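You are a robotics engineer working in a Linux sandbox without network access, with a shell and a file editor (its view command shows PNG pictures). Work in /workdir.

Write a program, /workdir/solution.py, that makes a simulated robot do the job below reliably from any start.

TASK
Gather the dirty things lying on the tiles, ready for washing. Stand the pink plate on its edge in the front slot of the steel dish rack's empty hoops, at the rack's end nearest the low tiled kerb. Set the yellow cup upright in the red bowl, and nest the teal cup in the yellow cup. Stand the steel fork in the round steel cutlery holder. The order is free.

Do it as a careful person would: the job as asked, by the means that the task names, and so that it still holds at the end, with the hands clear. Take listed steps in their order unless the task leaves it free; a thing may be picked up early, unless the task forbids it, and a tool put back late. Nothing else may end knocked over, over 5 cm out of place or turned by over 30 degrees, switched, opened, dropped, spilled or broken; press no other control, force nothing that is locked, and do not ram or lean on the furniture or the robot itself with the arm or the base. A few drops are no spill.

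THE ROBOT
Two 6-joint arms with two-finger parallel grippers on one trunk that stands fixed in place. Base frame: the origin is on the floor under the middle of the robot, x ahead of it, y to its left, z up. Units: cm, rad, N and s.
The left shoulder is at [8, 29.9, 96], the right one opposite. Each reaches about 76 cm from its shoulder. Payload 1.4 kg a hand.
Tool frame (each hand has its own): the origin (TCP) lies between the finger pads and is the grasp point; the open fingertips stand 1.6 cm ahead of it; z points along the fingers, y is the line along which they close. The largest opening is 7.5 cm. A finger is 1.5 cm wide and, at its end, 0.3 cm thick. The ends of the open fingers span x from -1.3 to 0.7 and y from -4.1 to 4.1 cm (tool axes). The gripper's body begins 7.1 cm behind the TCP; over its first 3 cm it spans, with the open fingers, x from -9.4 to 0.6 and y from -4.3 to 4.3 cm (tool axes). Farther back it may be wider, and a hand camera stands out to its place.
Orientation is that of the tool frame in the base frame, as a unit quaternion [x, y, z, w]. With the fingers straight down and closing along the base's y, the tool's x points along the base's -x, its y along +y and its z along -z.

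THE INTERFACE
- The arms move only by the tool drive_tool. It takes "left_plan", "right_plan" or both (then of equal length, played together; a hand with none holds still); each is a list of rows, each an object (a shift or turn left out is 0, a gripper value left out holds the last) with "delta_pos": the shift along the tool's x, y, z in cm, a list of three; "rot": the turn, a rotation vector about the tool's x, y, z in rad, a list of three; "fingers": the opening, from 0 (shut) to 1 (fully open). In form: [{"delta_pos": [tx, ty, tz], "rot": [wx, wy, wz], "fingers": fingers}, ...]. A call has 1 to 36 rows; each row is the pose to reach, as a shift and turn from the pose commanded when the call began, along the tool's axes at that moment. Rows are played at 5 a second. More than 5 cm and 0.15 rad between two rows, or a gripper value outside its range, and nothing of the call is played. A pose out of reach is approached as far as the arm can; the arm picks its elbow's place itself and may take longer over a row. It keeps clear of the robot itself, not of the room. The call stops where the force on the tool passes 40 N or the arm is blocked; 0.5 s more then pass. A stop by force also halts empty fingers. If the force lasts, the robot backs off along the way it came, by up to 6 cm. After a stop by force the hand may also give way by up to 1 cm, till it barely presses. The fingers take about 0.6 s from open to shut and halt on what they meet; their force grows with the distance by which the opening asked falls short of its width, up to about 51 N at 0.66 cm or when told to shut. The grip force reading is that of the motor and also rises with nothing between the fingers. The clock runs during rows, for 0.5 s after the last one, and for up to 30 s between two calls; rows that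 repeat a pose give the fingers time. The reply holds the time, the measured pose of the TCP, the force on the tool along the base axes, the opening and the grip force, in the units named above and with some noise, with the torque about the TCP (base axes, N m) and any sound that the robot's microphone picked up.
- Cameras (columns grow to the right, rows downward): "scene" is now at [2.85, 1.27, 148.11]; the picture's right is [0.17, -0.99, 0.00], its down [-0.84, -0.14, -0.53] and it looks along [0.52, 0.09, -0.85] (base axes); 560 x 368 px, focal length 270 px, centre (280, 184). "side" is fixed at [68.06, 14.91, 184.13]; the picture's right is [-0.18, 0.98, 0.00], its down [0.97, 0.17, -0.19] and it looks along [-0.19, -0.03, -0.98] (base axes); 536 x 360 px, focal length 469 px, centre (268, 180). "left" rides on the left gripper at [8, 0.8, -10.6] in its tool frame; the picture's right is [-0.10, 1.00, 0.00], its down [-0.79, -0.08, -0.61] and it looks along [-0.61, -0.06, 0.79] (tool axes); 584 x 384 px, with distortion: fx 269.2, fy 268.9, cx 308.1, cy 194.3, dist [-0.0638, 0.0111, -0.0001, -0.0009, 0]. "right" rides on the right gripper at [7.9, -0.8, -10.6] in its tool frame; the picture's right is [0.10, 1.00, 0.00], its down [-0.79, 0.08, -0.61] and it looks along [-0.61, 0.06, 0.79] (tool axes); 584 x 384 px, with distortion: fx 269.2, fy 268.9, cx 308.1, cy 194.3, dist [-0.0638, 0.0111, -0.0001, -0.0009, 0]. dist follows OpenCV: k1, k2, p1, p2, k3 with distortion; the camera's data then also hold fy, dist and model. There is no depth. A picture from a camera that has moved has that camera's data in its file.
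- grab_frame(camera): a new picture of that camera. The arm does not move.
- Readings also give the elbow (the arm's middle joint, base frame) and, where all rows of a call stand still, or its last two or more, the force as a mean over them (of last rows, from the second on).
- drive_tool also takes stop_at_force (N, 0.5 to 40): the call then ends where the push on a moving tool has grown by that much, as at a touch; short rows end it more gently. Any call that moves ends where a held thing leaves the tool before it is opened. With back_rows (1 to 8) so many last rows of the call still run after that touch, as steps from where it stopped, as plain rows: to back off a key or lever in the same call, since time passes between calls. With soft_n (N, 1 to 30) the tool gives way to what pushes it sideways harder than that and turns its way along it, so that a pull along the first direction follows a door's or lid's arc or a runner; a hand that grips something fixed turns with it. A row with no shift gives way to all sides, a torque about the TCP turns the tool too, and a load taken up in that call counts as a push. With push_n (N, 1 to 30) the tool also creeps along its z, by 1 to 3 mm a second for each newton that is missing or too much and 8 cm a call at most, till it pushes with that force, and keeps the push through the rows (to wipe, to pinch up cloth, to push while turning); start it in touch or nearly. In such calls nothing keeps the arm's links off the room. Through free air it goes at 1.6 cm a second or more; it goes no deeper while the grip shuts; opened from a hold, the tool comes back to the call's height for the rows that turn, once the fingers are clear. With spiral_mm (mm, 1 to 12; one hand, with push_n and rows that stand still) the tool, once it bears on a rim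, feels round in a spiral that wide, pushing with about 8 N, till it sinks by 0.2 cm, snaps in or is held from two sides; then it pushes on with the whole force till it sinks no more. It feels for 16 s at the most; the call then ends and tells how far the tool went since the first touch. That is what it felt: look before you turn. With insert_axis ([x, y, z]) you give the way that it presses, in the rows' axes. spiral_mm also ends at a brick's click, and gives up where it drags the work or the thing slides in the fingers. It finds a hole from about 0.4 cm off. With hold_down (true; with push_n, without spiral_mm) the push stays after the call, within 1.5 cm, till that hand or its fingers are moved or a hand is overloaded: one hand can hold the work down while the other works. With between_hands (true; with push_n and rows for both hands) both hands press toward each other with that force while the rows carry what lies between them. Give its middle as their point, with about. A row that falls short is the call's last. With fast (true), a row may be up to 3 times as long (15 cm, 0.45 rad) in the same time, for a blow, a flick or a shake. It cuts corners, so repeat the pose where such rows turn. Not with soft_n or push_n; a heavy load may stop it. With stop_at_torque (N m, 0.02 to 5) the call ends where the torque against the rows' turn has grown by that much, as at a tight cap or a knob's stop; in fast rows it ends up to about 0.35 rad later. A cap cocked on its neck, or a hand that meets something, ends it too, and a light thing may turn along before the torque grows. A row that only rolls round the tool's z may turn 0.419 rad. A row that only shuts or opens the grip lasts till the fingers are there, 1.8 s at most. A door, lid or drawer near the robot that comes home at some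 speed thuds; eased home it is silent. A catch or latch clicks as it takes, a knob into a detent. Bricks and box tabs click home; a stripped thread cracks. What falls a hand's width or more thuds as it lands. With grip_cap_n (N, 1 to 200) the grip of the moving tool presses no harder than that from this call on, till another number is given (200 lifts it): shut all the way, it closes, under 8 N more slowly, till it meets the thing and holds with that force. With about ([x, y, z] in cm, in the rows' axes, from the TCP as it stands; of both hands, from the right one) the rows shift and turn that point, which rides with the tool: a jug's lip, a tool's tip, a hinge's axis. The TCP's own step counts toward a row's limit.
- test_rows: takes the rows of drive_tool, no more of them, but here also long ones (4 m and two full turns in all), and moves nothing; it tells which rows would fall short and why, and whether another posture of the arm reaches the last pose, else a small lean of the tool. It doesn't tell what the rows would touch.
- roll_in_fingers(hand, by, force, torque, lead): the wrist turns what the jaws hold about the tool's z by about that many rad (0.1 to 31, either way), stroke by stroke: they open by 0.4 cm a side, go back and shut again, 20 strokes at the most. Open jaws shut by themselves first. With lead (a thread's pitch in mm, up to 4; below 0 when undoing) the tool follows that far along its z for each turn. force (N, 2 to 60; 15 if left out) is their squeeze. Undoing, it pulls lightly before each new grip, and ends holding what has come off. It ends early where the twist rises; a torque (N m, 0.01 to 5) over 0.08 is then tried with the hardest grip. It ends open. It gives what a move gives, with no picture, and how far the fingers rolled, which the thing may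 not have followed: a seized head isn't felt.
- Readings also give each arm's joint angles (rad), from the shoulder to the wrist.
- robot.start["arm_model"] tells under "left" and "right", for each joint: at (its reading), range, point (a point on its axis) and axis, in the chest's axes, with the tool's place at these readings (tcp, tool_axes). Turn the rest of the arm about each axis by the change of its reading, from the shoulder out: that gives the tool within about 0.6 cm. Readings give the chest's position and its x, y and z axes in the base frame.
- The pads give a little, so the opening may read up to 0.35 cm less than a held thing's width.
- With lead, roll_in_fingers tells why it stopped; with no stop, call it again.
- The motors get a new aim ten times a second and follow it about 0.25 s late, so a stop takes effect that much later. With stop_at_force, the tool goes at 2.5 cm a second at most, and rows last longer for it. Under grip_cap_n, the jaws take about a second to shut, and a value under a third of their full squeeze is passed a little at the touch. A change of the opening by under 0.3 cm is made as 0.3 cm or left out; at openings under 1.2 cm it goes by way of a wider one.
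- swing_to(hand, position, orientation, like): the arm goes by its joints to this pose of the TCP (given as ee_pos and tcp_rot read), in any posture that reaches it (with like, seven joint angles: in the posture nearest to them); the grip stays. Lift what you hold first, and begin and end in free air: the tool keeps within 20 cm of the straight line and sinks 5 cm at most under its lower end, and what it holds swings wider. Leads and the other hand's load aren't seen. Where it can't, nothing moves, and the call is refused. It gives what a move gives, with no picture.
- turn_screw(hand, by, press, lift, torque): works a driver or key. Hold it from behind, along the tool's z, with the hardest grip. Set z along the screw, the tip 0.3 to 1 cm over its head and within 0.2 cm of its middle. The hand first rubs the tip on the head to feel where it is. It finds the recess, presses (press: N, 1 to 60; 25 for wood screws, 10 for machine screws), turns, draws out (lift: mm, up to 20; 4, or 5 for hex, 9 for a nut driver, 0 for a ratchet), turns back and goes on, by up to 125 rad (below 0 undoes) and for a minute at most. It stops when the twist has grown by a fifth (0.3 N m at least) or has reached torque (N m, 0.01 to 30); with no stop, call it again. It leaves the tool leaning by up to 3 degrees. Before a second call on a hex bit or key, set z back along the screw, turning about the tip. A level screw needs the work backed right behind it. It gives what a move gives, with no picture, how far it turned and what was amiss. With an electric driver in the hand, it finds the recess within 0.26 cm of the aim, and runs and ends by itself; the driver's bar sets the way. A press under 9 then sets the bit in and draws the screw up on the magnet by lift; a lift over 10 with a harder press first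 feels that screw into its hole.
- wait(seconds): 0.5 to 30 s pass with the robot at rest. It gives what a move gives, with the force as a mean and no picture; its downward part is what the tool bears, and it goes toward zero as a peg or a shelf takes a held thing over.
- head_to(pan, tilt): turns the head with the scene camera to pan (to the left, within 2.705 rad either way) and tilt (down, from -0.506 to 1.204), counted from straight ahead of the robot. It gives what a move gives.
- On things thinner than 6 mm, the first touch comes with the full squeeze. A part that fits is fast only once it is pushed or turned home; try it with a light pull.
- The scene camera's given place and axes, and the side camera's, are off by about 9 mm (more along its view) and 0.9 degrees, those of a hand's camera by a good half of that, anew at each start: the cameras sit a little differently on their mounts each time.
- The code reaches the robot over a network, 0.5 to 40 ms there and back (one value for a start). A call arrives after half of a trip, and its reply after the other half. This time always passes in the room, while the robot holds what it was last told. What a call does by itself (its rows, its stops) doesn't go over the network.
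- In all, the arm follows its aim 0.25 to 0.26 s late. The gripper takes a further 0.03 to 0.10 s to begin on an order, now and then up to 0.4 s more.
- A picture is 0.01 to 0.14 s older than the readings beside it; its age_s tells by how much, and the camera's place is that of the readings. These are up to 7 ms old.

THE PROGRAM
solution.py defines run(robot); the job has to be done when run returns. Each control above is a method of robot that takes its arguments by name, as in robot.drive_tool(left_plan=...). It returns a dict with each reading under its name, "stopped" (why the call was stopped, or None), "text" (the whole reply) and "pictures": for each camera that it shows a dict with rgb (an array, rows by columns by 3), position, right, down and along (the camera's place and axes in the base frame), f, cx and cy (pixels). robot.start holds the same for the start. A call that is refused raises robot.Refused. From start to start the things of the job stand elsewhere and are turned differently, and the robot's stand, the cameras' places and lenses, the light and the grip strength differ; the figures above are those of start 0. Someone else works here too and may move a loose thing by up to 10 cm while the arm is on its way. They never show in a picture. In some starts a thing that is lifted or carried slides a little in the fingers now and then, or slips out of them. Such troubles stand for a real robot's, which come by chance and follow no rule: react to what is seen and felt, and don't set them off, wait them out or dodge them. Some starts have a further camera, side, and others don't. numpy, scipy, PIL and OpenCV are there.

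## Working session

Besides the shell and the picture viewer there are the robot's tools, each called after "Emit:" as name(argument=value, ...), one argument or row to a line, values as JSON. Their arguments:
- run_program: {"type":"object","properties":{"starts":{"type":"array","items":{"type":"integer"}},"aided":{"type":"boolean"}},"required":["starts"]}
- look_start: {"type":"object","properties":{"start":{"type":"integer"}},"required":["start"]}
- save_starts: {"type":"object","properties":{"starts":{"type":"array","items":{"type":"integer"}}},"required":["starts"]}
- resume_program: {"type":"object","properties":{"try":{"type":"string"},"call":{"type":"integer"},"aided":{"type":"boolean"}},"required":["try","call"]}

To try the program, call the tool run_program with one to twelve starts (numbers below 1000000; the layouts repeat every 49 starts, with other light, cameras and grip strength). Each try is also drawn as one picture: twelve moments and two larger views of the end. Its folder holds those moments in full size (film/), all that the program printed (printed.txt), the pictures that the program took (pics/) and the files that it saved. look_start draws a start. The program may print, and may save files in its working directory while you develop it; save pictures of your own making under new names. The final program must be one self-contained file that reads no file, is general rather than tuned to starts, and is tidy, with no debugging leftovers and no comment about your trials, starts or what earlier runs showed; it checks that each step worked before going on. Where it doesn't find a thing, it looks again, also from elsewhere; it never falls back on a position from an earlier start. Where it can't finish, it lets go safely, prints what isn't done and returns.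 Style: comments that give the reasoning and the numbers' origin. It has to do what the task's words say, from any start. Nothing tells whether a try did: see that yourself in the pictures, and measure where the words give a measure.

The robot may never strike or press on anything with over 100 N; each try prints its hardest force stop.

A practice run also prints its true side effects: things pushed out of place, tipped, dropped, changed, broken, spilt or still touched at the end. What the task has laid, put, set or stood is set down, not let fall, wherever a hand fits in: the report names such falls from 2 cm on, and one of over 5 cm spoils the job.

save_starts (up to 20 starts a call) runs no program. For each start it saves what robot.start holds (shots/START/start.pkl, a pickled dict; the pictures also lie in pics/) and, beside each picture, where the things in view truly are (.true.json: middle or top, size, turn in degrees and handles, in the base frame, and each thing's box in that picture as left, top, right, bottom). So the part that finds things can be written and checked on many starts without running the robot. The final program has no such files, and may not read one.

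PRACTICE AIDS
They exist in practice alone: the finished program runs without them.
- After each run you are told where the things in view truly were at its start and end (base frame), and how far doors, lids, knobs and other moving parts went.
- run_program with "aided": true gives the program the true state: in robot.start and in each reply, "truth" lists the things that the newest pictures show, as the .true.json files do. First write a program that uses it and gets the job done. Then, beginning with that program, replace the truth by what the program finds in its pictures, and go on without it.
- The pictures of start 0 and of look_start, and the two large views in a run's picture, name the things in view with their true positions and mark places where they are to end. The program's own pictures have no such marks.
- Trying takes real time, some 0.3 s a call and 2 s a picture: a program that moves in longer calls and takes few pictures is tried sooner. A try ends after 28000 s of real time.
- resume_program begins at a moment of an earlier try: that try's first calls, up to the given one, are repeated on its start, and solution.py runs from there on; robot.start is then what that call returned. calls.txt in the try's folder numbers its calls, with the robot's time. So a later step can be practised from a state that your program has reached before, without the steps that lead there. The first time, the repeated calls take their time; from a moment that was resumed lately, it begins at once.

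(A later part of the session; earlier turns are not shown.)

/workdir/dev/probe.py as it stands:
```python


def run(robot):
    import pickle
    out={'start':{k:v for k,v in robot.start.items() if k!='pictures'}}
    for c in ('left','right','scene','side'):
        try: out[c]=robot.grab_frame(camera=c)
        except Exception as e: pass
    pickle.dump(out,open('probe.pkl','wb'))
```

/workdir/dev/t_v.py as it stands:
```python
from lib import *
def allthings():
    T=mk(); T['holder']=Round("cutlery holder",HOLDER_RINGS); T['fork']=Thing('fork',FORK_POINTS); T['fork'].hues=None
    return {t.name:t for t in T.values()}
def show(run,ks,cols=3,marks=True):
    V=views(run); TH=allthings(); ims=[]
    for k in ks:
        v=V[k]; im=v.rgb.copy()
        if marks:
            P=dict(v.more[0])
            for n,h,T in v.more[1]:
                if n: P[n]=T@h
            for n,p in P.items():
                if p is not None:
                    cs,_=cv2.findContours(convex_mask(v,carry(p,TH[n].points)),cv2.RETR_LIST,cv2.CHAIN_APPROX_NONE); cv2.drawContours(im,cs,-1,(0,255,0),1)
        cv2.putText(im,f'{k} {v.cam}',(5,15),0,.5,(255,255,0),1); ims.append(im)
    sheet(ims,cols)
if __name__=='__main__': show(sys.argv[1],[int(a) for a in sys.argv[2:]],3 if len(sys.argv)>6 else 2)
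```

Emit:
run_program(
  starts=[405,426,431,398,394,397,401,404,410,413,420,428],
  aided=true,
)

```text
start 405: the program ran to its end; ended at 258 s after 146 calls; force stops 0; side effects: none; picture: runs/057_start405/film.png
truly, at the start (base frame, cm): pink plate middle [49.6, 22.7, 76.7], turned 36.0 degrees; left front plate slot top [76.1, 34.3, 84.5], turned -52.0 degrees; yellow cup middle [65.0, 8.7, 79.0], turned -52.0 degrees; dirty bowl top [32.0, 8.5, 76.0], turned -38.0 degrees; teal cup middle [52.1, -2.5, 79.0], turned -35.0 degrees; dirty cup top [65.0, 8.7, 75.6], turned -52.0 degrees; fork middle [51.1, -13.6, 76.1], turned -54.0 degrees; spoon holder top [72.9, -11.6, 75.4], turned -163.0 degrees; steel spoon holder middle [72.9, -11.6, 80.8], turned -163.0 degrees; red bowl middle [32.0, 8.5, 78.2], turned -38.0 degrees; plaster chip middle [36.8, 75.8, 75.1], turned 18.0 degrees
truly, at the end (base frame, cm): pink plate middle [76.5, 34.0, 95.1], turned -61.0 degrees; left front plate slot top [76.1, 34.3, 84.5], turned -52.0 degrees; yellow cup middle [32.0, 7.9, 80.0], turned 167.0 degrees; dirty bowl top [32.0, 8.5, 76.0], turned -38.0 degrees; teal cup middle [32.0, 7.9, 85.0], turned -27.0 degrees; dirty cup top [32.0, 7.9, 76.6], turned 167.0 degrees; fork middle [74.5, -10.9, 83.3], turned -165.0 degrees; spoon holder top [72.8, -11.5, 75.4], turned -161.0 degrees; red bowl middle [32.0, 8.5, 78.2], turned -38.0 degrees
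truly, parts that move: blue tap lever turns from 0 (shut) to 90 (open) degrees: 0 at the start, 0 to 0 on the way, 0 at the end
All four things are in their places.

start 426: the program ran to its end; ended at 292 s after 162 calls; force stops 0; side effects: none; picture: runs/057_start426/film.png
truly, at the start (base frame, cm): pink plate middle [53.7, -37.0, 76.7], turned 146.0 degrees; left front plate slot top [68.7, -59.9, 84.5], turned -132.0 degrees; yellow cup middle [41.7, -53.1, 79.0], turned -132.0 degrees; dirty bowl top [39.7, -16.6, 76.0], turned 62.0 degrees; teal cup middle [23.5, -50.9, 79.0], turned 147.0 degrees; dirty cup top [41.7, -53.1, 75.6], turned -132.0 degrees; fork middle [9.2, -46.7, 76.1], turned -121.0 degrees; spoon holder top [22.4, -66.5, 75.4], turned 140.0 degrees; steel spoon holder middle [22.4, -66.5, 80.8], turned 140.0 degrees; blue scouring sponge middle [35.9, -72.2, 75.9]; steel wok turner middle [9.0, -85.2, 85.1], turned 160.0 degrees; big wash pot middle [-0.1, -82.1, 81.3], turned -145.0 degrees; small white bowl middle [51.4, -78.7, 92.6], turned -32.0 degrees
truly, at the end (base frame, cm): pink plate middle [69.3, -60.9, 94.5], turned -125.0 degrees; left front plate slot top [68.7, -59.9, 84.5], turned -132.0 degrees; yellow cup middle [39.8, -16.6, 80.0], turned -153.0 degrees; dirty bowl top [39.7, -16.6, 76.0], turned 62.0 degrees; teal cup middle [39.8, -16.6, 84.7], turned -105.0 degrees; dirty cup top [39.8, -16.6, 76.6], turned -153.0 degrees; fork middle [23.9, -67.8, 83.3], turned 131.0 degrees; spoon holder top [22.5, -66.6, 75.4], turned 140.0 degrees; steel spoon holder middle [22.5, -66.6, 80.8], turned 140.0 degrees; steel wok turner middle [9.0, -85.2, 85.1], turned 160.0 degrees; blue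 scouring sponge middle [35.9, -72.2, 75.9]; big wash pot middle [-0.1, -82.1, 81.3], turned -145.0 degrees
fork: the right arm was stopped: stopped in row 5 (right hand): the held thing left the tool; the commanded pose is now the measured one
All four things are in their places.

start 431: the program ran to its end; ended at 329 s after 152 calls; force stops 0; side effects: dirty fork on the floor; dirty fork was dropped, not set down; picture: runs/057_start431/film.png
truly, at the start (base frame, cm): pink plate middle [50.8, 6.3, 76.7], turned -97.0 degrees; left front plate slot top [76.1, -1.2, 84.5], turned -97.0 degrees; yellow cup middle [46.8, -13.5, 79.0], turned -99.0 degrees; dirty bowl top [28.6, 16.3, 76.0], turned 145.0 degrees; teal cup middle [36.1, -8.4, 79.0], turned -107.0 degrees; dirty cup top [46.8, -13.5, 75.6], turned -99.0 degrees; fork middle [20.5, -18.4, 76.1], turned 79.0 degrees; spoon holder top [42.3, -26.3, 75.4], turned -8.0 degrees; red bowl middle [28.6, 16.3, 78.2], turned 145.0 degrees; steel spoon holder middle [42.3, -26.3, 80.8], turned -8.0 degrees; blue scouring sponge middle [56.6, -30.2, 75.9]
truly, at the end (base frame, cm): pink plate middle [77.3, -1.5, 94.4], turned 63.0 degrees; left front plate slot top [76.1, -1.2, 84.5], turned -97.0 degrees; yellow cup middle [28.9, 17.7, 80.0], turned -12.0 degrees; dirty bowl top [28.6, 16.3, 76.0], turned 145.0 degrees; teal cup middle [28.9, 17.7, 84.5], turned -166.0 degrees; dirty cup top [28.9, 17.7, 76.6], turned -12.0 degrees; fork middle [11.9, -29.4, 0.2], turned -107.0 degrees; spoon holder top [42.3, -26.3, 75.4], turned -8.0 degrees; steel wok turner middle [42.3, -56.6, 85.1], turned -164.0 degrees; big wash pot middle [33.0, -59.3, 81.3], turned -110.0 degrees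; steel spoon holder middle [42.3, -26.3, 80.8], turned -8.0 degrees; red bowl middle [28.6, 16.3, 78.2], turned 145.0 degrees; white soap tub middle [29.3, -88.5, 107.6], turned 11.0 degrees
fork: the fingers missed the fork
Not done: fork

start 398: the program ran to its end; ended at 201 s after 123 calls; force stops 0; side effects: none; picture: runs/057_start398/film.png
truly, at the start (base frame, cm): pink plate middle [51.8, 13.0, 76.7], turned 86.0 degrees; left front plate slot top [79.2, 7.8, 84.5], turned -93.0 degrees; yellow cup middle [53.9, -4.0, 79.0], turned -93.0 degrees; dirty bowl top [28.9, 18.6, 76.0], turned 11.0 degrees; teal cup middle [34.7, 1.8, 79.0], turned 168.0 degrees; dirty cup top [53.9, -4.0, 75.6], turned -93.0 degrees; fork middle [27.2, -22.8, 76.1], turned 106.0 degrees; steel spoon holder middle [46.9, -27.7, 80.8], turned -174.0 degrees; red bowl middle [28.9, 18.6, 78.2], turned 11.0 degrees; steel wok turner middle [48.8, -49.6, 85.1], turned -161.0 degrees; big wash pot middle [39.7, -52.8, 81.3], turned -106.0 degrees; blue scouring sponge middle [61.5, -22.4, 75.9]; small white bowl middle [77.6, -17.8, 92.6], turned 7.0 degrees; mint green pan middle [76.4, -17.1, 88.8], turned 149.0 degrees; blue bowl middle [83.2, -28.6, 94.7], turned -18.0 degrees
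truly, at the end (base frame, cm): pink plate middle [80.4, 7.5, 94.4], turned -114.0 degrees; left front plate slot top [79.2, 7.8, 84.5], turned -93.0 degrees; yellow cup middle [28.7, 19.7, 80.0], turned -67.0 degrees; dirty bowl top [28.9, 18.6, 76.0], turned 11.0 degrees; teal cup middle [28.7, 19.7, 84.5], turned -119.0 degrees; dirty cup top [28.7, 19.7, 76.6], turned -67.0 degrees; fork middle [48.2, -29.1, 83.3], turned 136.0 degrees; big wash pot middle [39.7, -52.8, 81.3], turned -106.0 degrees; steel wok turner middle [48.8, -49.6, 85.1], turned -161.0 degrees; steel spoon holder middle [47.0, -27.8, 80.8], turned -174.0 degrees; red bowl middle [28.9, 18.6, 78.2], turned 11.0 degrees
All four things are in their places.

start 394: the program ran to its end; ended at 162 s after 98 calls; force stops 0; side effects: none; picture: runs/057_start394/film.png
truly, at the start (base frame, cm): pink plate middle [54.7, -17.8, 76.7], turned 102.0 degrees; left front plate slot top [83.0, -26.8, 84.5], turned -92.0 degrees; yellow cup middle [58.0, -39.1, 79.0], turned -92.0 degrees; dirty bowl top [32.0, -12.3, 76.0], turned -98.0 degrees; teal cup middle [48.1, -42.1, 79.0], turned 76.0 degrees; dirty cup top [58.0, -39.1, 75.6], turned -92.0 degrees; fork middle [30.3, -51.7, 76.1], turned 110.0 degrees; spoon holder top [50.8, -62.5, 75.4], turned -154.0 degrees; red bowl middle [32.0, -12.3, 78.2], turned -98.0 degrees; sponge middle [50.4, 56.2, 76.6]
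truly, at the end (base frame, cm): pink plate middle [84.2, -27.0, 94.4], turned -113.0 degrees; left front plate slot top [83.0, -26.8, 84.5], turned -92.0 degrees; yellow cup middle [32.3, -12.1, 80.0], turned -121.0 degrees; dirty bowl top [32.0, -12.3, 76.0], turned -98.0 degrees; teal cup middle [32.3, -12.1, 84.5], turned 162.0 degrees; dirty cup top [32.3, -12.1, 76.6], turned -121.0 degrees; fork middle [52.5, -62.9, 83.3], turned 162.0 degrees; spoon holder top [50.8, -62.3, 75.4], turned -152.0 degrees; sponge middle [50.4, 56.2, 76.6]
truly, parts that move: blue tap lever turns from 0 (shut) to 90 (open) degrees: 0 at the start, 0 to 0 on the way, 0 at the end
All four things are in their places.

start 397: the program ran to its end; ended at 190 s after 104 calls; force stops 0; side effects: none; picture: runs/057_start397/film.png
truly, at the start (base frame, cm): pink plate middle [44.3, 49.1, 76.7], turned -43.0 degrees; left front plate slot top [69.5, 66.0, 84.5], turned -43.0 degrees; yellow cup middle [62.2, 39.0, 79.0], turned -43.0 degrees; dirty bowl top [32.1, 30.7, 76.0], turned -141.0 degrees; teal cup middle [51.6, 33.8, 79.0], turned -136.0 degrees; dirty cup top [62.2, 39.0, 75.6], turned -43.0 degrees; fork middle [54.0, 12.1, 76.1], turned -97.0 degrees; spoon holder top [67.6, 25.3, 75.4], turned -10.0 degrees; red bowl middle [32.1, 30.7, 78.2], turned -141.0 degrees
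truly, at the end (base frame, cm): pink plate middle [70.4, 66.7, 94.4], turned -157.0 degrees; left front plate slot top [69.5, 66.0, 84.5], turned -43.0 degrees; yellow cup middle [32.6, 31.6, 80.0], turned 28.0 degrees; dirty bowl top [32.1, 30.7, 76.0], turned -141.0 degrees; teal cup middle [32.6, 31.6, 85.0], turned -114.0 degrees; dirty cup top [32.6, 31.6, 76.6], turned 28.0 degrees; fork middle [69.3, 25.9, 83.3], turned -172.0 degrees; spoon holder top [67.5, 25.4, 75.4], turned -9.0 degrees; red bowl middle [32.1, 30.7, 78.2], turned -141.0 degrees
All four things are in their places.

start 401: the program ran to its end; ended at 231 s after 125 calls; force stops 0; side effects: none; picture: runs/057_start401/film.png
truly, at the start (base frame, cm): pink plate middle [55.3, 28.4, 76.7], turned -6.0 degrees; left front plate slot top [82.1, 23.1, 84.5], turned -83.0 degrees; yellow cup middle [59.2, 7.1, 79.0], turned -83.0 degrees; dirty bowl top [32.2, 24.4, 76.0], turned -89.0 degrees; teal cup middle [46.0, 1.1, 79.0], turned 94.0 degrees; dirty cup top [59.2, 7.1, 75.6], turned -83.0 degrees; fork middle [34.9, 0.9, 76.1], turned -92.0 degrees; spoon holder top [55.4, -13.4, 75.4], turned 166.0 degrees; big wash pot middle [53.9, -43.5, 81.3], turned -96.0 degrees; steel wok turner middle [62.2, -38.7, 85.1], turned -151.0 degrees; steel spoon holder middle [55.4, -13.4, 80.8], turned 166.0 degrees; red bowl middle [32.2, 24.4, 78.2], turned -89.0 degrees; blue scouring sponge middle [70.0, -9.7, 75.9]; blue tap lever middle [45.8, -55.4, 120.2], turned to 0.0 degrees (shut 0.0, open 90.0)
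truly, at the end (base frame, cm): pink plate middle [83.3, 23.0, 94.5], turned 117.0 degrees; left front plate slot top [82.1, 23.1, 84.5], turned -83.0 degrees; yellow cup middle [32.9, 24.9, 80.0], turned 27.0 degrees; dirty bowl top [32.2, 24.4, 76.0], turned -89.0 degrees; teal cup middle [32.9, 24.9, 84.5], turned 78.0 degrees; dirty cup top [32.9, 24.9, 76.6], turned 27.0 degrees; fork middle [56.7, -12.0, 83.3], turned -132.0 degrees; spoon holder top [55.5, -13.4, 75.4], turned 166.0 degrees; red bowl middle [32.2, 24.4, 78.2], turned -89.0 degrees
truly, parts that move: blue tap lever turns from 0 (shut) to 90 (open) degrees: 0 at the start, 0 to 0 on the way, 0 at the end
All four things are in their places.

start 404: the program ran to its end; ended at 526 s after 244 calls; force stops 0; side effects: none; picture: runs/057_start404/film.png
truly, at the start (base frame, cm): pink plate middle [44.6, 38.9, 76.7], turned -45.0 degrees; left front plate slot top [70.2, 55.1, 84.5], turned -45.0 degrees; yellow cup middle [60.8, 25.8, 79.0], turned -49.0 degrees; dirty bowl top [32.4, 21.3, 76.0], turned 137.0 degrees; teal cup middle [51.1, 20.0, 79.0], turned 149.0 degrees; dirty cup top [60.8, 25.8, 75.6], turned -49.0 degrees; fork middle [59.7, -0.6, 76.1], turned -150.0 degrees; spoon holder top [66.6, 15.7, 75.4], turned -45.0 degrees; red bowl middle [32.4, 21.3, 78.2], turned 137.0 degrees
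truly, at the end (base frame, cm): pink plate middle [71.2, 55.9, 94.6], turned -78.0 degrees; left front plate slot top [70.2, 55.1, 84.5], turned -45.0 degrees; yellow cup middle [33.2, 21.3, 80.0], turned -117.0 degrees; dirty bowl top [32.4, 21.3, 76.0], turned 137.0 degrees; teal cup middle [33.2, 21.3, 84.5], turned 141.0 degrees; dirty cup top [33.2, 21.3, 76.6], turned -117.0 degrees; fork middle [67.4, 14.4, 83.3], turned 160.0 degrees; spoon holder top [65.7, 15.2, 75.4], turned -53.0 degrees; red bowl middle [32.4, 21.3, 78.2], turned 137.0 degrees
truly, parts that move: blue tap lever turns from 0 (shut) to 90 (open) degrees: 0 at the start, 0 to 0 on the way, 0 at the end
pink plate: the pink plate is not where it was
pink plate: the pink plate is not where it was
fork: no arm can take the fork and bring it to its place
fork: no arm can take the fork and bring it to its place
fork: no arm can take the fork and bring it to its place
fork: the left arm was stopped: stopped in row 5 (left hand): the held thing left the tool; the commanded pose is now the measured one
All four things are in their places.

start 410: the program ran to its end; ended at 223 s after 124 calls; force stops 0; side effects: none; picture: runs/057_start410/film.png
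truly, at the start (base frame, cm): pink plate middle [45.1, 35.9, 76.7], turned 60.0 degrees; left front plate slot top [66.2, 52.6, 84.5], turned -38.0 degrees; yellow cup middle [58.4, 20.4, 79.0], turned 152.0 degrees; dirty bowl top [30.7, 16.3, 76.0], turned 41.0 degrees; teal cup middle [51.6, 12.4, 79.0], turned -39.0 degrees; dirty cup top [58.4, 20.4, 75.6], turned 152.0 degrees; fork middle [51.5, -1.7, 76.1], turned 166.0 degrees; spoon holder top [67.7, 13.9, 75.4], turned -30.0 degrees; red bowl middle [30.7, 16.3, 78.2], turned 41.0 degrees
truly, at the end (base frame, cm): pink plate middle [67.1, 53.5, 94.5], turned -23.0 degrees; left front plate slot top [66.2, 52.6, 84.5], turned -38.0 degrees; yellow cup middle [30.1, 16.0, 80.0], turned 49.0 degrees; dirty bowl top [30.7, 16.3, 76.0], turned 41.0 degrees; teal cup middle [30.1, 16.0, 84.5], turned -106.0 degrees; dirty cup top [30.1, 16.0, 76.6], turned 49.0 degrees; fork middle [69.5, 13.9, 83.3], turned 175.0 degrees; spoon holder top [67.7, 14.0, 75.4], turned -29.0 degrees
All four things are in their places.

start 413: the program ran to its end; ended at 208 s after 117 calls; force stops 0; side effects: none; picture: runs/057_start413/film.png
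truly, at the start (base frame, cm): pink plate middle [56.6, 32.1, 76.7], turned 176.0 degrees; left front plate slot top [81.8, 24.8, 84.5], turned -88.0 degrees; yellow cup middle [57.7, 10.7, 79.0], turned -88.0 degrees; dirty bowl top [29.8, 31.8, 76.0], turned -2.0 degrees; teal cup middle [43.4, 12.5, 79.0], turned -107.0 degrees; dirty cup top [57.7, 10.7, 75.6], turned -88.0 degrees; fork middle [31.2, -10.1, 76.1], turned 53.0 degrees; spoon holder top [52.6, -4.5, 75.4], turned 115.0 degrees; big wash pot middle [48.1, -39.3, 81.3], turned -101.0 degrees; steel wok turner middle [56.9, -35.2, 85.1], turned -156.0 degrees; steel spoon holder middle [52.6, -4.5, 80.8], turned 115.0 degrees; red bowl middle [29.8, 31.8, 78.2], turned -2.0 degrees; blue scouring sponge middle [67.0, -6.9, 75.9]; white soap tub middle [48.9, -68.7, 107.6], turned 20.0 degrees
truly, at the end (base frame, cm): pink plate middle [83.2, 24.7, 94.6], turned -72.0 degrees; left front plate slot top [81.8, 24.8, 84.5], turned -88.0 degrees; yellow cup middle [30.3, 32.0, 80.0], turned 47.0 degrees; dirty bowl top [29.8, 31.8, 76.0], turned -2.0 degrees; teal cup middle [30.3, 32.0, 84.5], turned -56.0 degrees; dirty cup top [30.3, 32.0, 76.6], turned 47.0 degrees; fork middle [54.5, -4.2, 83.4], turned -179.0 degrees; spoon holder top [52.6, -4.5, 75.4], turned 115.0 degrees; red bowl middle [29.8, 31.8, 78.2], turned -2.0 degrees; white soap tub middle [48.9, -68.7, 107.6], turned 20.0 degrees; big wash pot middle [48.1, -39.3, 81.3], turned -101.0 degrees
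All four things are in their places.

start 420: the program ran to its end; ended at 219 s after 132 calls; force stops 0; side effects: none; picture: runs/057_start420/film.png
truly, at the start (base frame, cm): pink plate middle [54.7, 26.1, 76.7], turned 164.0 degrees; left front plate slot top [82.3, 18.2, 84.5], turned -93.0 degrees; yellow cup middle [57.1, 6.2, 79.0], turned -93.0 degrees; dirty bowl top [31.1, 23.8, 76.0], turned 177.0 degrees; teal cup middle [45.2, 7.8, 79.0], turned -93.0 degrees; dirty cup top [57.1, 6.2, 75.6], turned -93.0 degrees; fork middle [33.2, -5.1, 76.1], turned 102.0 degrees; spoon holder top [52.1, -4.3, 75.4], turned 2.0 degrees; steel wok turner middle [52.4, -39.4, 85.1], turned -160.0 degrees; big wash pot middle [43.4, -42.8, 81.3], turned -106.0 degrees; steel spoon holder middle [52.1, -4.3, 80.8], turned 2.0 degrees; blue scouring sponge middle [64.9, -12.1, 75.9]; red bowl middle [31.1, 23.8, 78.2], turned 177.0 degrees; old pipe offcut middle [74.6, -54.1, 74.8], turned -93.0 degrees
truly, at the end (base frame, cm): pink plate middle [83.5, 18.0, 94.4], turned 65.0 degrees; left front plate slot top [82.3, 18.2, 84.5], turned -93.0 degrees; yellow cup middle [31.6, 23.7, 80.0], turned -159.0 degrees; dirty bowl top [31.1, 23.8, 76.0], turned 177.0 degrees; teal cup middle [31.6, 23.7, 84.5], turned -57.0 degrees; dirty cup top [31.6, 23.7, 76.6], turned -159.0 degrees; fork middle [53.6, -3.2, 83.3], turned -142.0 degrees; spoon holder top [52.1, -4.2, 75.4], turned 2.0 degrees; big wash pot middle [43.4, -42.8, 81.3], turned -106.0 degrees; steel wok turner middle [52.4, -39.4, 85.1], turned -160.0 degrees; red bowl middle [31.1, 23.8, 78.2], turned 177.0 degrees; white soap tub middle [41.8, -72.1, 107.6], turned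 15.0 degrees; steel spoon holder middle [52.1, -4.2, 80.8], turned 2.0 degrees
All four things are in their places.

start 428: the program ran to its end; ended at 209 s after 130 calls; force stops 0; side effects: none; picture: runs/057_start428/film.png
truly, at the start (base frame, cm): pink plate middle [49.2, 11.8, 76.7], turned 7.0 degrees; left front plate slot top [74.7, 6.3, 84.5], turned -91.0 degrees; yellow cup middle [49.9, -6.5, 79.0], turned -91.0 degrees; dirty bowl top [26.2, 16.8, 76.0], turned -100.0 degrees; teal cup middle [36.3, -7.3, 79.0], turned -57.0 degrees; dirty cup top [49.9, -6.5, 75.6], turned -91.0 degrees; fork middle [26.5, -26.5, 76.1], turned -12.0 degrees; spoon holder top [44.6, -23.6, 75.4], turned 178.0 degrees; red bowl middle [26.2, 16.8, 78.2], turned -100.0 degrees; steel spoon holder middle [44.6, -23.6, 80.8], turned 178.0 degrees; blue scouring sponge middle [58.2, -24.6, 75.9]
truly, at the end (base frame, cm): pink plate middle [75.9, 6.0, 94.4], turned 90.0 degrees; left front plate slot top [74.7, 6.3, 84.5], turned -91.0 degrees; yellow cup middle [26.7, 17.5, 80.0], turned -40.0 degrees; dirty bowl top [26.2, 16.8, 76.0], turned -100.0 degrees; teal cup middle [26.8, 17.5, 84.5], turned 89.0 degrees; dirty cup top [26.7, 17.5, 76.6], turned -40.0 degrees; fork middle [45.9, -22.2, 83.3], turned -139.0 degrees; spoon holder top [44.6, -23.5, 75.4], turned 178.0 degrees; red bowl middle [26.2, 16.8, 78.2], turned -100.0 degrees; steel spoon holder middle [44.6, -23.5, 80.8], turned 178.0 degrees; steel wok turner middle [46.5, -52.2, 85.1], turned -159.0 degrees; big wash pot middle [37.6, -55.8, 81.3], turned -104.0 degrees; blue scouring sponge middle [58.2, -24.6, 75.9]
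All four things are in their places.
```

```bash
cd /workdir; n=$(grep -n ">stand_fork" runs/057_start431/log.txt | head -1 | cut -d: -f1); sed -n "$((n-8)),$((n+62))p" runs/057_start431/log.txt | cut -c1-175; echo ======; grep -E "^>(stand|move|sweep|slide|rack|draw)|PRINT|TRUE (fork|pink)|^     (fork|pink)|NOWAY|->  *\[" runs/057_start404/log.txt | cut -c1-140 | uniq | tail -75
```

```text
  look 25 right sd 0.13
   t=194.8 right 25 rows at [-48.89 -49.24 102.07] err [ 0.22  0.33 -0.07] 1.0 deg F [0.4 2.  0.3] gap 2.56 0.0 slack 0.10  
     red bowl ([-49.6, 11.3, 75.6], 0, 0) 
     teal cup ([-48.9, 13.0, 80.5], 1, 0) PLACED
     yellow cup ([-49.6, 11.3, 76.0], 0, 0) PLACED
     pink plate ([1.6, -0.3, 94.8], 1, 68) PLACED
     cutlery holder ([-30.4, -29.0, 75.0], 0, 0) 
     fork ([-53.2, -23.7, 75.0], 86, 0) 
>stand_fork
>move_fork   
>reach_for right fork 
   t=200.4 right 16 rows at [-52.99 -25.32  83.79] err [0.14 0.01 0.14] 1.2 deg F [1.6 0.2 2.5] gap 5.44 0.1 slack 0.56  
  look 26 right sd 0.13
>refit  fork
     -> [-53.19 -23.73  74.99] 86
   t=201.9 right 4 rows at [-53.18 -25.4   79.41] err [-0.03 -0.02  0.16] 0.1 deg F [ 0.5 -0.9  0.8] gap 5.44 0.0 slack 0.73  
   t=203.8 right 7 rows at [-53.1  -25.3   77.13] err [0.06 0.08 0.57] 0.2 deg F [ 0.  -0.5  6.9] gap 5.44 0.1 slack 0.78  
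   t=204.8 right 2 rows at [-53.11 -25.32  77.09] err [0.04 0.06 0.53] 0.1 deg F [ 1.1  0.3 12.4] gap 5.44 0.0 slack 0.78  
   t=208.1 fingers 0 -> 0.0 1.3 [-54.06 -25.97  77.03] F [-1.4  0.3 10.2]  
!move_fork: the fingers missed the fork
!stand_fork: the fingers missed the fork
PRINT fork: the fingers missed the fork
>recover
>let_go right 
   t=209.2 fingers 2.5 -> 2.48 0.1 [-53.76 -26.25  77.07] F [0.2 0.6 7.9]  
>back_out
   t=210.9 right 6 rows at [-52.66 -24.63  81.22] err [ 0.21  0.01 -1.55] 1.7 deg F [ 1.2 -1.9 -2.5] gap 2.48 0.0 slack 0.63  
   t=211.8 right 2 rows at [-52.92 -24.48  82.81] err [-0.05  0.16  0.03] 0.2 deg F [-0.9 -3.1 -2.2] gap 2.48 0.0 slack 0.54  
>survey
   t=215.6 right 16 rows at [-49.18 -49.74 101.69] err [-0.08 -0.16 -0.44] 0.6 deg F [ 1.3  2.  -1.3] gap 2.48 0.0 slack 0.10  
      TRUE fork [-57.19 -33.32  76.1 ] tilt 0 yaw 77 [75.0, 77.2] 
  overview 27
>look_at  
   t=221.7 right 25 rows at [-54.26 -30.77  98.36] err [0.16 0.31 0.69] 0.9 deg F [ 2.3 -2.5  1. ] gap 2.48 0.0 slack 0.18  
  look 28 right sd 0.13
   t=228.5 right 24 rows at [-49.27 -49.49 102.15] err [-0.18  0.1   0.02] 0.8 deg F [-2.2  2.5 -2. ] gap 2.48 0.1 slack 0.09  
     red bowl ([-49.6, 11.3, 75.6], -1, 0) 
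     teal cup ([-48.9, 13.0, 80.5], 1, 0) PLACED
     yellow cup ([-49.6, 11.3, 76.0], 0, 0) PLACED
     pink plate ([1.7, -0.3, 94.7], 2, 68) PLACED
     cutlery holder ([-30.4, -29.0, 75.0], 0, 0) 
     fork ([-55.3, -31.1, 75.0], 79, 0) 
>stand_fork
>move_fork   
>sweep_fork 
>slide fork 
   t=235.0 right 21 rows at [-52.12 -22.9   83.08] err [ 0.97 -0.23  0.19] 1.1 deg F [3.1 0.9 0.5] gap 0.0 0.0 slack 0.46  
  look 29 right sd 0.12
   t=236.4 right 4 rows at [-54.78 -22.58  79.66] err [-0.22  0.09 -0.06] 0.7 deg F [ 0.6 -0.4  2.2] gap 0.0 0.2 slack 0.63  
  look 30 right sd 0.13
   t=237.3 right 2 rows at [-55.25 -22.66  77.97] err [0.16 0.01 0.06] 0.1 deg F [ 2.6 -0.9  1.4] gap 0.0 0.1 slack 0.71  
   t=238.4 right 3 rows at [-55.99 -22.77  76.61] err [ 0.06 -0.1   0.06] 0.1 deg F [ 1.1 -1.6  2.4] gap 0.0 0.0 slack 0.77  
   t=239.7 right 4 rows at [-53.82 -23.18  76.52] err [-0.91  0.05 -0.03] 1.6 deg F [-5.2 -0.9  3.4] gap 0.0 0.1 slack 0.71  
   t=240.8 right 3 rows at [-51.36 -23.51  76.51] err [ 0.1   0.09 -0.04] 0.2 deg F [-5.9  0.   2.9] gap 0.0 0.0 slack 0.68  ['heard: thud']
   t=241.8 right 2 rows at [-49.97 -23.94  76.53] err [ 0.09  0.15 -0.02] 0.7 deg F [-3.  -0.1  1.6] gap 0.0 0.1 slack 0.66  
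   t=242.7 right 2 rows at [-48.57 -24.7   76.55] err [ 0.14  0.   -0.  ] 0.5 deg F [-2.9 -0.4  1.5] gap 0.0 0.0 slack 0.63  
   t=244.8 right 8 rows at [-46.23 -24.91  81.5 ] err [-0.06 -0.21 -0.49] 1.1 deg F [-0.8  0.5 -1.3] gap 0.0 0.1 slack 0.38  
>survey
   t=250.5 right 26 rows at [-59.8  -52.74 100.9 ] err [ 0.21  0.1  -0.18] 1.5 deg F [ 1.8 -2.2  0. ] gap 0.0 0.1 slack 0.08  
      TRUE fork [-62.32 -37.92   0.2 ] tilt 175 yaw -101 [-1.8, 2.2] 
  overview 31
>look_at  
   t=259.2 left 36 rows at [-49.14 -18.63  93.97] err [-0.15  0.04  0.05] 0.2 deg F [-4.5  8.7 -1.8] gap 4.5 0.0 slack 0.52  
  look 32 left sd 0.14
>look_at  
   t=267.7 left 36 rows at [-69.49  41.97 102.1 ] err [-0.2  -0.1  -0.03] 0.3 deg F [1.8 3.  2.2] gap 4.5 0.1 slack 0.09  
   t=274.5 right 28 rows at [-53.58 -32.57  95.54] err [ 0.06 -0.21  0.13] 0.6 deg F [-3.3  3.   0.6] gap 0.0 0.1 slack 0.37  
  look 33 right sd 0.13
>look_at  
   t=280.2 right 24 rows at [-48.78 -49.28 101.81] err [ 0.27  0.31 -0.33] 1.2 deg F [-1.7  2.7 -2.1] gap 0.0 0.0 slack 0.10  
   t=285.1 left 22 rows at [-49.79  11.99  98.95] err [-0.16  0.15  0.18] 1.1 deg F [-2.5  2.6 -2.5] gap 4.5 0.0 slack 0.18  
======
      TRUE pink plate [-30.43   5.83  76.7 ] tilt 0 yaw -91 [75.0, 78.5] 
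      TRUE fork [-48.14 -32.57  76.1 ] tilt 0 yaw -196 [75.0, 77.2] 
     pink plate ([-29.7, 6.8, 75.0], -3, 0) 
     fork ([-47.0, -31.8, 75.0], 165, 0) 
     -> [-27.71 -12.84  75.19] -3
     -> [-51.2    3.69  74.68] -1
     pink plate ([-29.7, 6.8, 75.0], -3, 0) 
     fork ([-47.1, -31.8, 75.0], 165, 0) 
     -> [-38.56 -10.47  75.42] -26
     -> [-51.14   2.81  76.16] 0
     pink plate ([-29.7, 6.8, 75.0], -4, 0) 
     fork ([-47.1, -31.8, 75.0], 165, 0) 
>rack_plate
>draw_plate  
>slide pink plate 
     -> [-29.61   7.23  74.68] -4
     -> [-29.67   7.52  74.63] -4
      TRUE pink plate [-31.17  -2.72  76.7 ] tilt 0 yaw -92 [75.0, 78.5] 
     pink plate ([-30.2, -1.7, 75.0], -4, 0) 
     fork ([-47.0, -31.8, 75.0], 165, 0) 
>rack_plate
PRINT pink plate: the pink plate is not where it was
     pink plate ([-30.2, -1.6, 75.0], 130, 0) 
     fork ([-47.0, -31.8, 75.0], 165, 0) 
>rack_plate
PRINT pink plate: the pink plate is not where it was
     pink plate ([-30.2, -1.5, 75.0], 1, 3) 
     fork ([-47.0, -31.8, 75.0], 165, 0) 
>stand_fork
>move_fork   
PRINT fork: no arm can take the fork and bring it to its place
     pink plate ([-30.2, -1.8, 75.0], 15, 3) 
     fork ([-47.0, -31.8, 75.0], 165, 0) 
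>stand_fork
>move_fork   
PRINT fork: no arm can take the fork and bring it to its place
     pink plate ([-30.2, -1.8, 75.0], 23, 3) 
     fork ([-47.0, -31.8, 75.0], 165, 0) 
>stand_fork
>move_fork   
PRINT fork: no arm can take the fork and bring it to its place
     pink plate ([-30.3, -1.7, 75.0], 29, 3) 
     fork ([-47.0, -31.8, 75.0], 165, 0) 
>rack_plate
     -> [-29.83  -0.31  74.92] 25
      TRUE pink plate [ -6.34  -2.1  105.9 ] tilt 121 yaw -42 [93.1, 118.7]   IN HAND est-true [0.46 2.86 0.99] est tilt 124
      TRUE pink plate [ 0.32 -1.33 94.6 ] tilt 71 yaw -124 [80.7, 108.6] 
     pink plate ([1.1, 0.2, 95.0], 9, 67) PLACED
     fork ([-47.0, -31.8, 75.0], 165, 0) 
>stand_fork
>move_fork   
     -> [-46.89 -31.81  74.99] 165
      TRUE fork [-45.58 -13.44  76.1 ] tilt 0 yaw -180 [75.0, 77.2] 
     pink plate ([1.3, 0.1, 95.0], 8, 67) PLACED
     fork ([-44.0, -12.6, 75.0], -178, 0) 
>stand_fork
     -> [-44.89 -11.99  74.99] -179
PRINT fork: the left arm was stopped: stopped in row 5 (left hand): the held thing left the tool; the commanded pose is now the measured one
      TRUE fork [-45.36 -13.09  76.1 ] tilt 0 yaw -181 [75.0, 77.2] 
     pink plate ([1.0, 0.2, 95.2], 11, 68) PLACED
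     fork ([-44.5, -11.9, 75.0], 179, 0) 
>stand_fork
     -> [-44.48 -11.77  74.99] 179
      TRUE fork [-31.55 -28.67  99.5 ] tilt 75 yaw 116 [89.8, 109.2]   IN HAND est-true [1.34 2.17 0.82] est tilt 77
      TRUE fork [-32.03 -27.6   83.3 ] tilt 59 yaw 114 [74.4, 92.2] 
     pink plate ([1.2, 0.1, 95.0], 9, 67) PLACED
     fork ([-29.0, -27.7, 84.9], 119, 77) PLACED
PRINT All four things are in their places.
```

```bash
cd /workdir/dev; OMP_NUM_THREADS=1 python3 t_v.py 057_start431 25 26 27 28 29 30; cp ../m0.png ../m1.png; grep -n -B12 -A3 "refit: the pink" ../runs/057_start404/log.txt | cut -c1-150 | grep -vE "fork|holder|bowl|cup"; grep -n "TRUE fork" ../runs/057_start431/log.txt
```

```text
169-   t=197.4 left 5 rows at [-35.93   5.14  84.69] err [ 0.17 -0.24 -0.58] 0.9 deg F [2.3 1.9 0.5] gap 0.0 45.0 slack 0.85  
170-  look 25 left sd 0.23
171-   t=200.3 left 11 rows at [-42.78 -16.    90.35] err [-0.18  0.    0.89] 1.3 deg F [-8.8  3.4 -1.7] gap 0.0 45.5 slack 0.34  
172-  look 26 left sd 0.18
173-   t=201.9 left 4 rows at [-39.56  -6.53  88.71] err [-0.   -0.02 -0.76] 1.4 deg F [ 9.  -2.4  0.2] gap 0.0 45.2 slack 0.58  
174-  look 27 left sd 0.13
175-   t=203.2 left 3 rows at [-43.13  -3.47  91.2 ] err [0.06 0.23 0.54] 1.1 deg F [-5.9  2.1 -1. ] gap 0.0 45.4 slack 0.31  
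176-  look 28 left sd 0.13
177->reach_for left pink plate 
178-   t=206.8 left 14 rows at [-29.1   12.91  83.2 ] err [-0.    0.01  0.14] 0.8 deg F [1.8 2.2 0.8] gap 3.01 0.0 slack 0.45  
179-  look 29 left sd 0.28
180->refit  pink plate
181:!refit: the pink plate is not where it was
182-!reach_for: the pink plate is not where it was
183-!rack_plate: the pink plate is not where it was
184-PRINT pink plate: the pink plate is not where it was
--
207-   t=248.0 left 8 rows at [-33.65   6.8   83.73] err [ 0.04  0.02 -0.52] 1.2 deg F [ 1.   0.3 -1.7] gap 3.01 0.0 slack 0.82  
208-  look 34 left sd 0.21
209-   t=250.6 left 9 rows at [-42.57 -15.85  90.17] err [0.04 0.15 0.71] 1.8 deg F [-10.    4.8  -2.3] gap 3.01 0.0 slack 0.36  
210-  look 35 left sd 0.16
211-   t=252.1 left 4 rows at [-39.68  -6.61  88.87] err [-0.12 -0.1  -0.6 ] 1.5 deg F [ 8.9 -2.6  0.3] gap 3.01 0.0 slack 0.59  
212-  look 36 left sd 0.12
213-   t=255.2 left 12 rows at [-40.13  -4.06  90.85] err [0.11 0.04 0.19] 1.1 deg F [2.6 0.2 0.9] gap 3.01 0.1 slack 0.34  
214-  look 37 left sd 0.12
215->reach_for left pink plate 
216-   t=260.8 left 23 rows at [-30.02  13.05  83.51] err [ 0.1  -0.02  0.45] 1.4 deg F [0.4 1.2 2. ] gap 3.01 0.1 slack 0.46  
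217-  look 38 left sd 0.27
218->refit  pink plate
219:!refit: the pink plate is not where it was
220-!reach_for: the pink plate is not where it was
221-!rack_plate: the pink plate is not where it was
222-PRINT pink plate: the pink plate is not where it was
7:      TRUE fork [-54.98 -26.04  76.1 ] tilt 0 yaw 85 [75.0, 77.2] 
202:      TRUE fork [-57.19 -33.32  76.1 ] tilt 0 yaw 77 [75.0, 77.2] 
231:      TRUE fork [-62.32 -37.92   0.2 ] tilt 175 yaw -101 [-1.8, 2.2] 
```

View /workdir/m1.png

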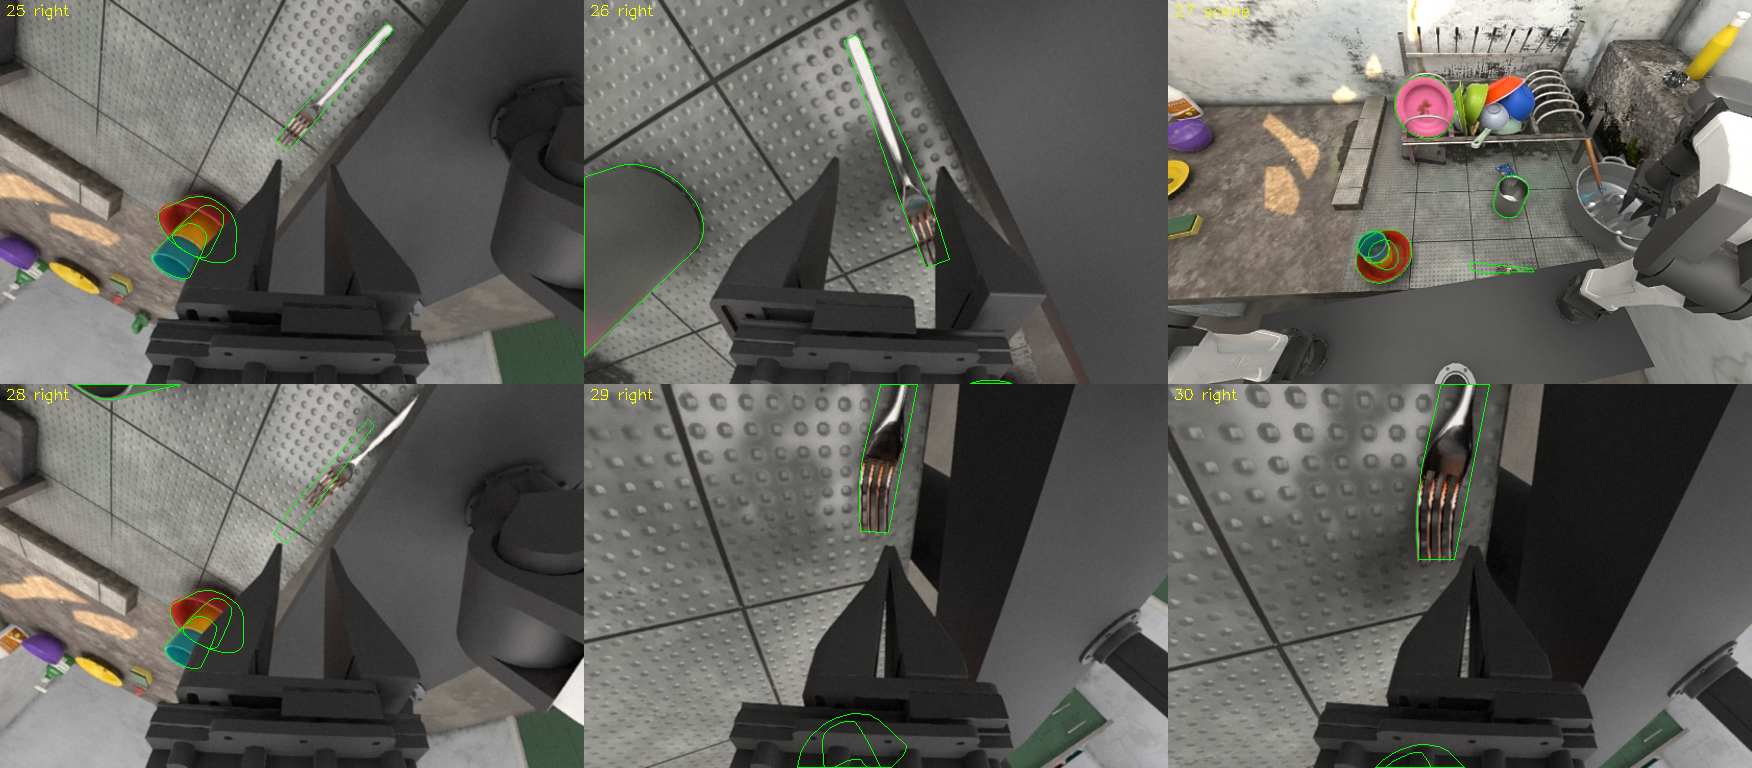

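```bash
cd /workdir; cp dev/probe.py solution.py; grep -E " (20[0-9])\.[0-9] s" runs/057_start431/calls.txt | tr '\n' ';'; cd dev; OMP_NUM_THREADS=1 python3 t_v.py 057_start404 28 29 38; grep -E "look [0-9]+ left" ../runs/057_start404/log.txt | tr '\n' ';' | sed 's/  look //g; s/left sd//g'
```

```text
104 200.4 s drive_tool;105 200.4 s grab_frame;106 201.9 s drive_tool;107 203.8 s drive_tool;108 204.8 s drive_tool;109 208.1 s drive_tool;110 209.2 s drive_tool;5  0.30;6  0.54;7  0.53;8  0.40;9  0.48;10  0.41;11  0.31;14  0.30;15  0.20;16  0.21;17  0.22;20  0.21;21  0.22;24  0.16;25  0.23;26  0.18;27  0.13;28  0.13;29  0.28;31  0.16;33  0.12;34  0.21;35  0.16;36  0.12;37  0.12;38  0.27;40  0.15;48  0.26;49  0.23;54  0.12;56  0.13;57  0.10;60  0.12;
```

View /workdir/m0.png

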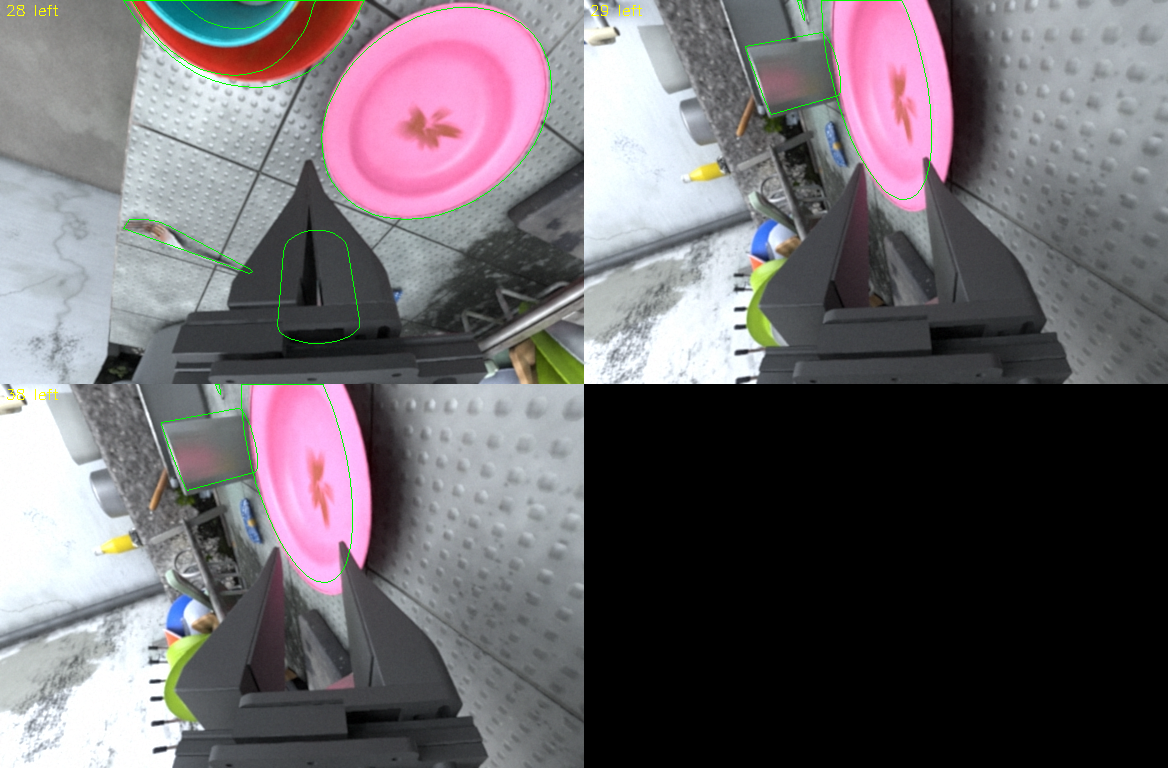

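```bash
cd /workdir && ls && wc -l src/*.py && ls runs | tail -15 && cat dev/build.sh && cat dev/probe.py
```

```text
a.png
b.png
dev
dump.py
m0.png
m1.png
m2.png
m3.png
pics
runs
shots
solution.py
solution_v29.py
solution_v49.py
src
src_v14
src_v17
src_v19
src_v25
src_v29
src_v37
src_v49
start0
t.py
t2.py
   216 src/p1_geometry.py
   186 src/p2_room.py
   164 src/p3_things.py
   210 src/p3b_steel.py
    70 src/p4_space.py
   287 src/p5_arm.py
   304 src/p6_job.py
   622 src/p7_steps.py
  2059 total
054_start356
055_start382
056_start382
057_start394
057_start397
057_start398
057_start401
057_start404
057_start405
057_start410
057_start413
057_start420
057_start426
057_start428
057_start431
#!/bin/bash
# usage: build.sh [extra files]
cd /workdir; cat src/p[0-9]*.py "$@" > solution.py; python3 -c "import ast;ast.parse(open('solution.py').read())"; wc -l solution.py


def run(robot):
    import pickle
    out={'start':{k:v for k,v in robot.start.items() if k!='pictures'}}
    for c in ('left','right','scene','side'):
        try: out[c]=robot.grab_frame(camera=c)
        except Exception as e: pass
    pickle.dump(out,open('probe.pkl','wb'))
```

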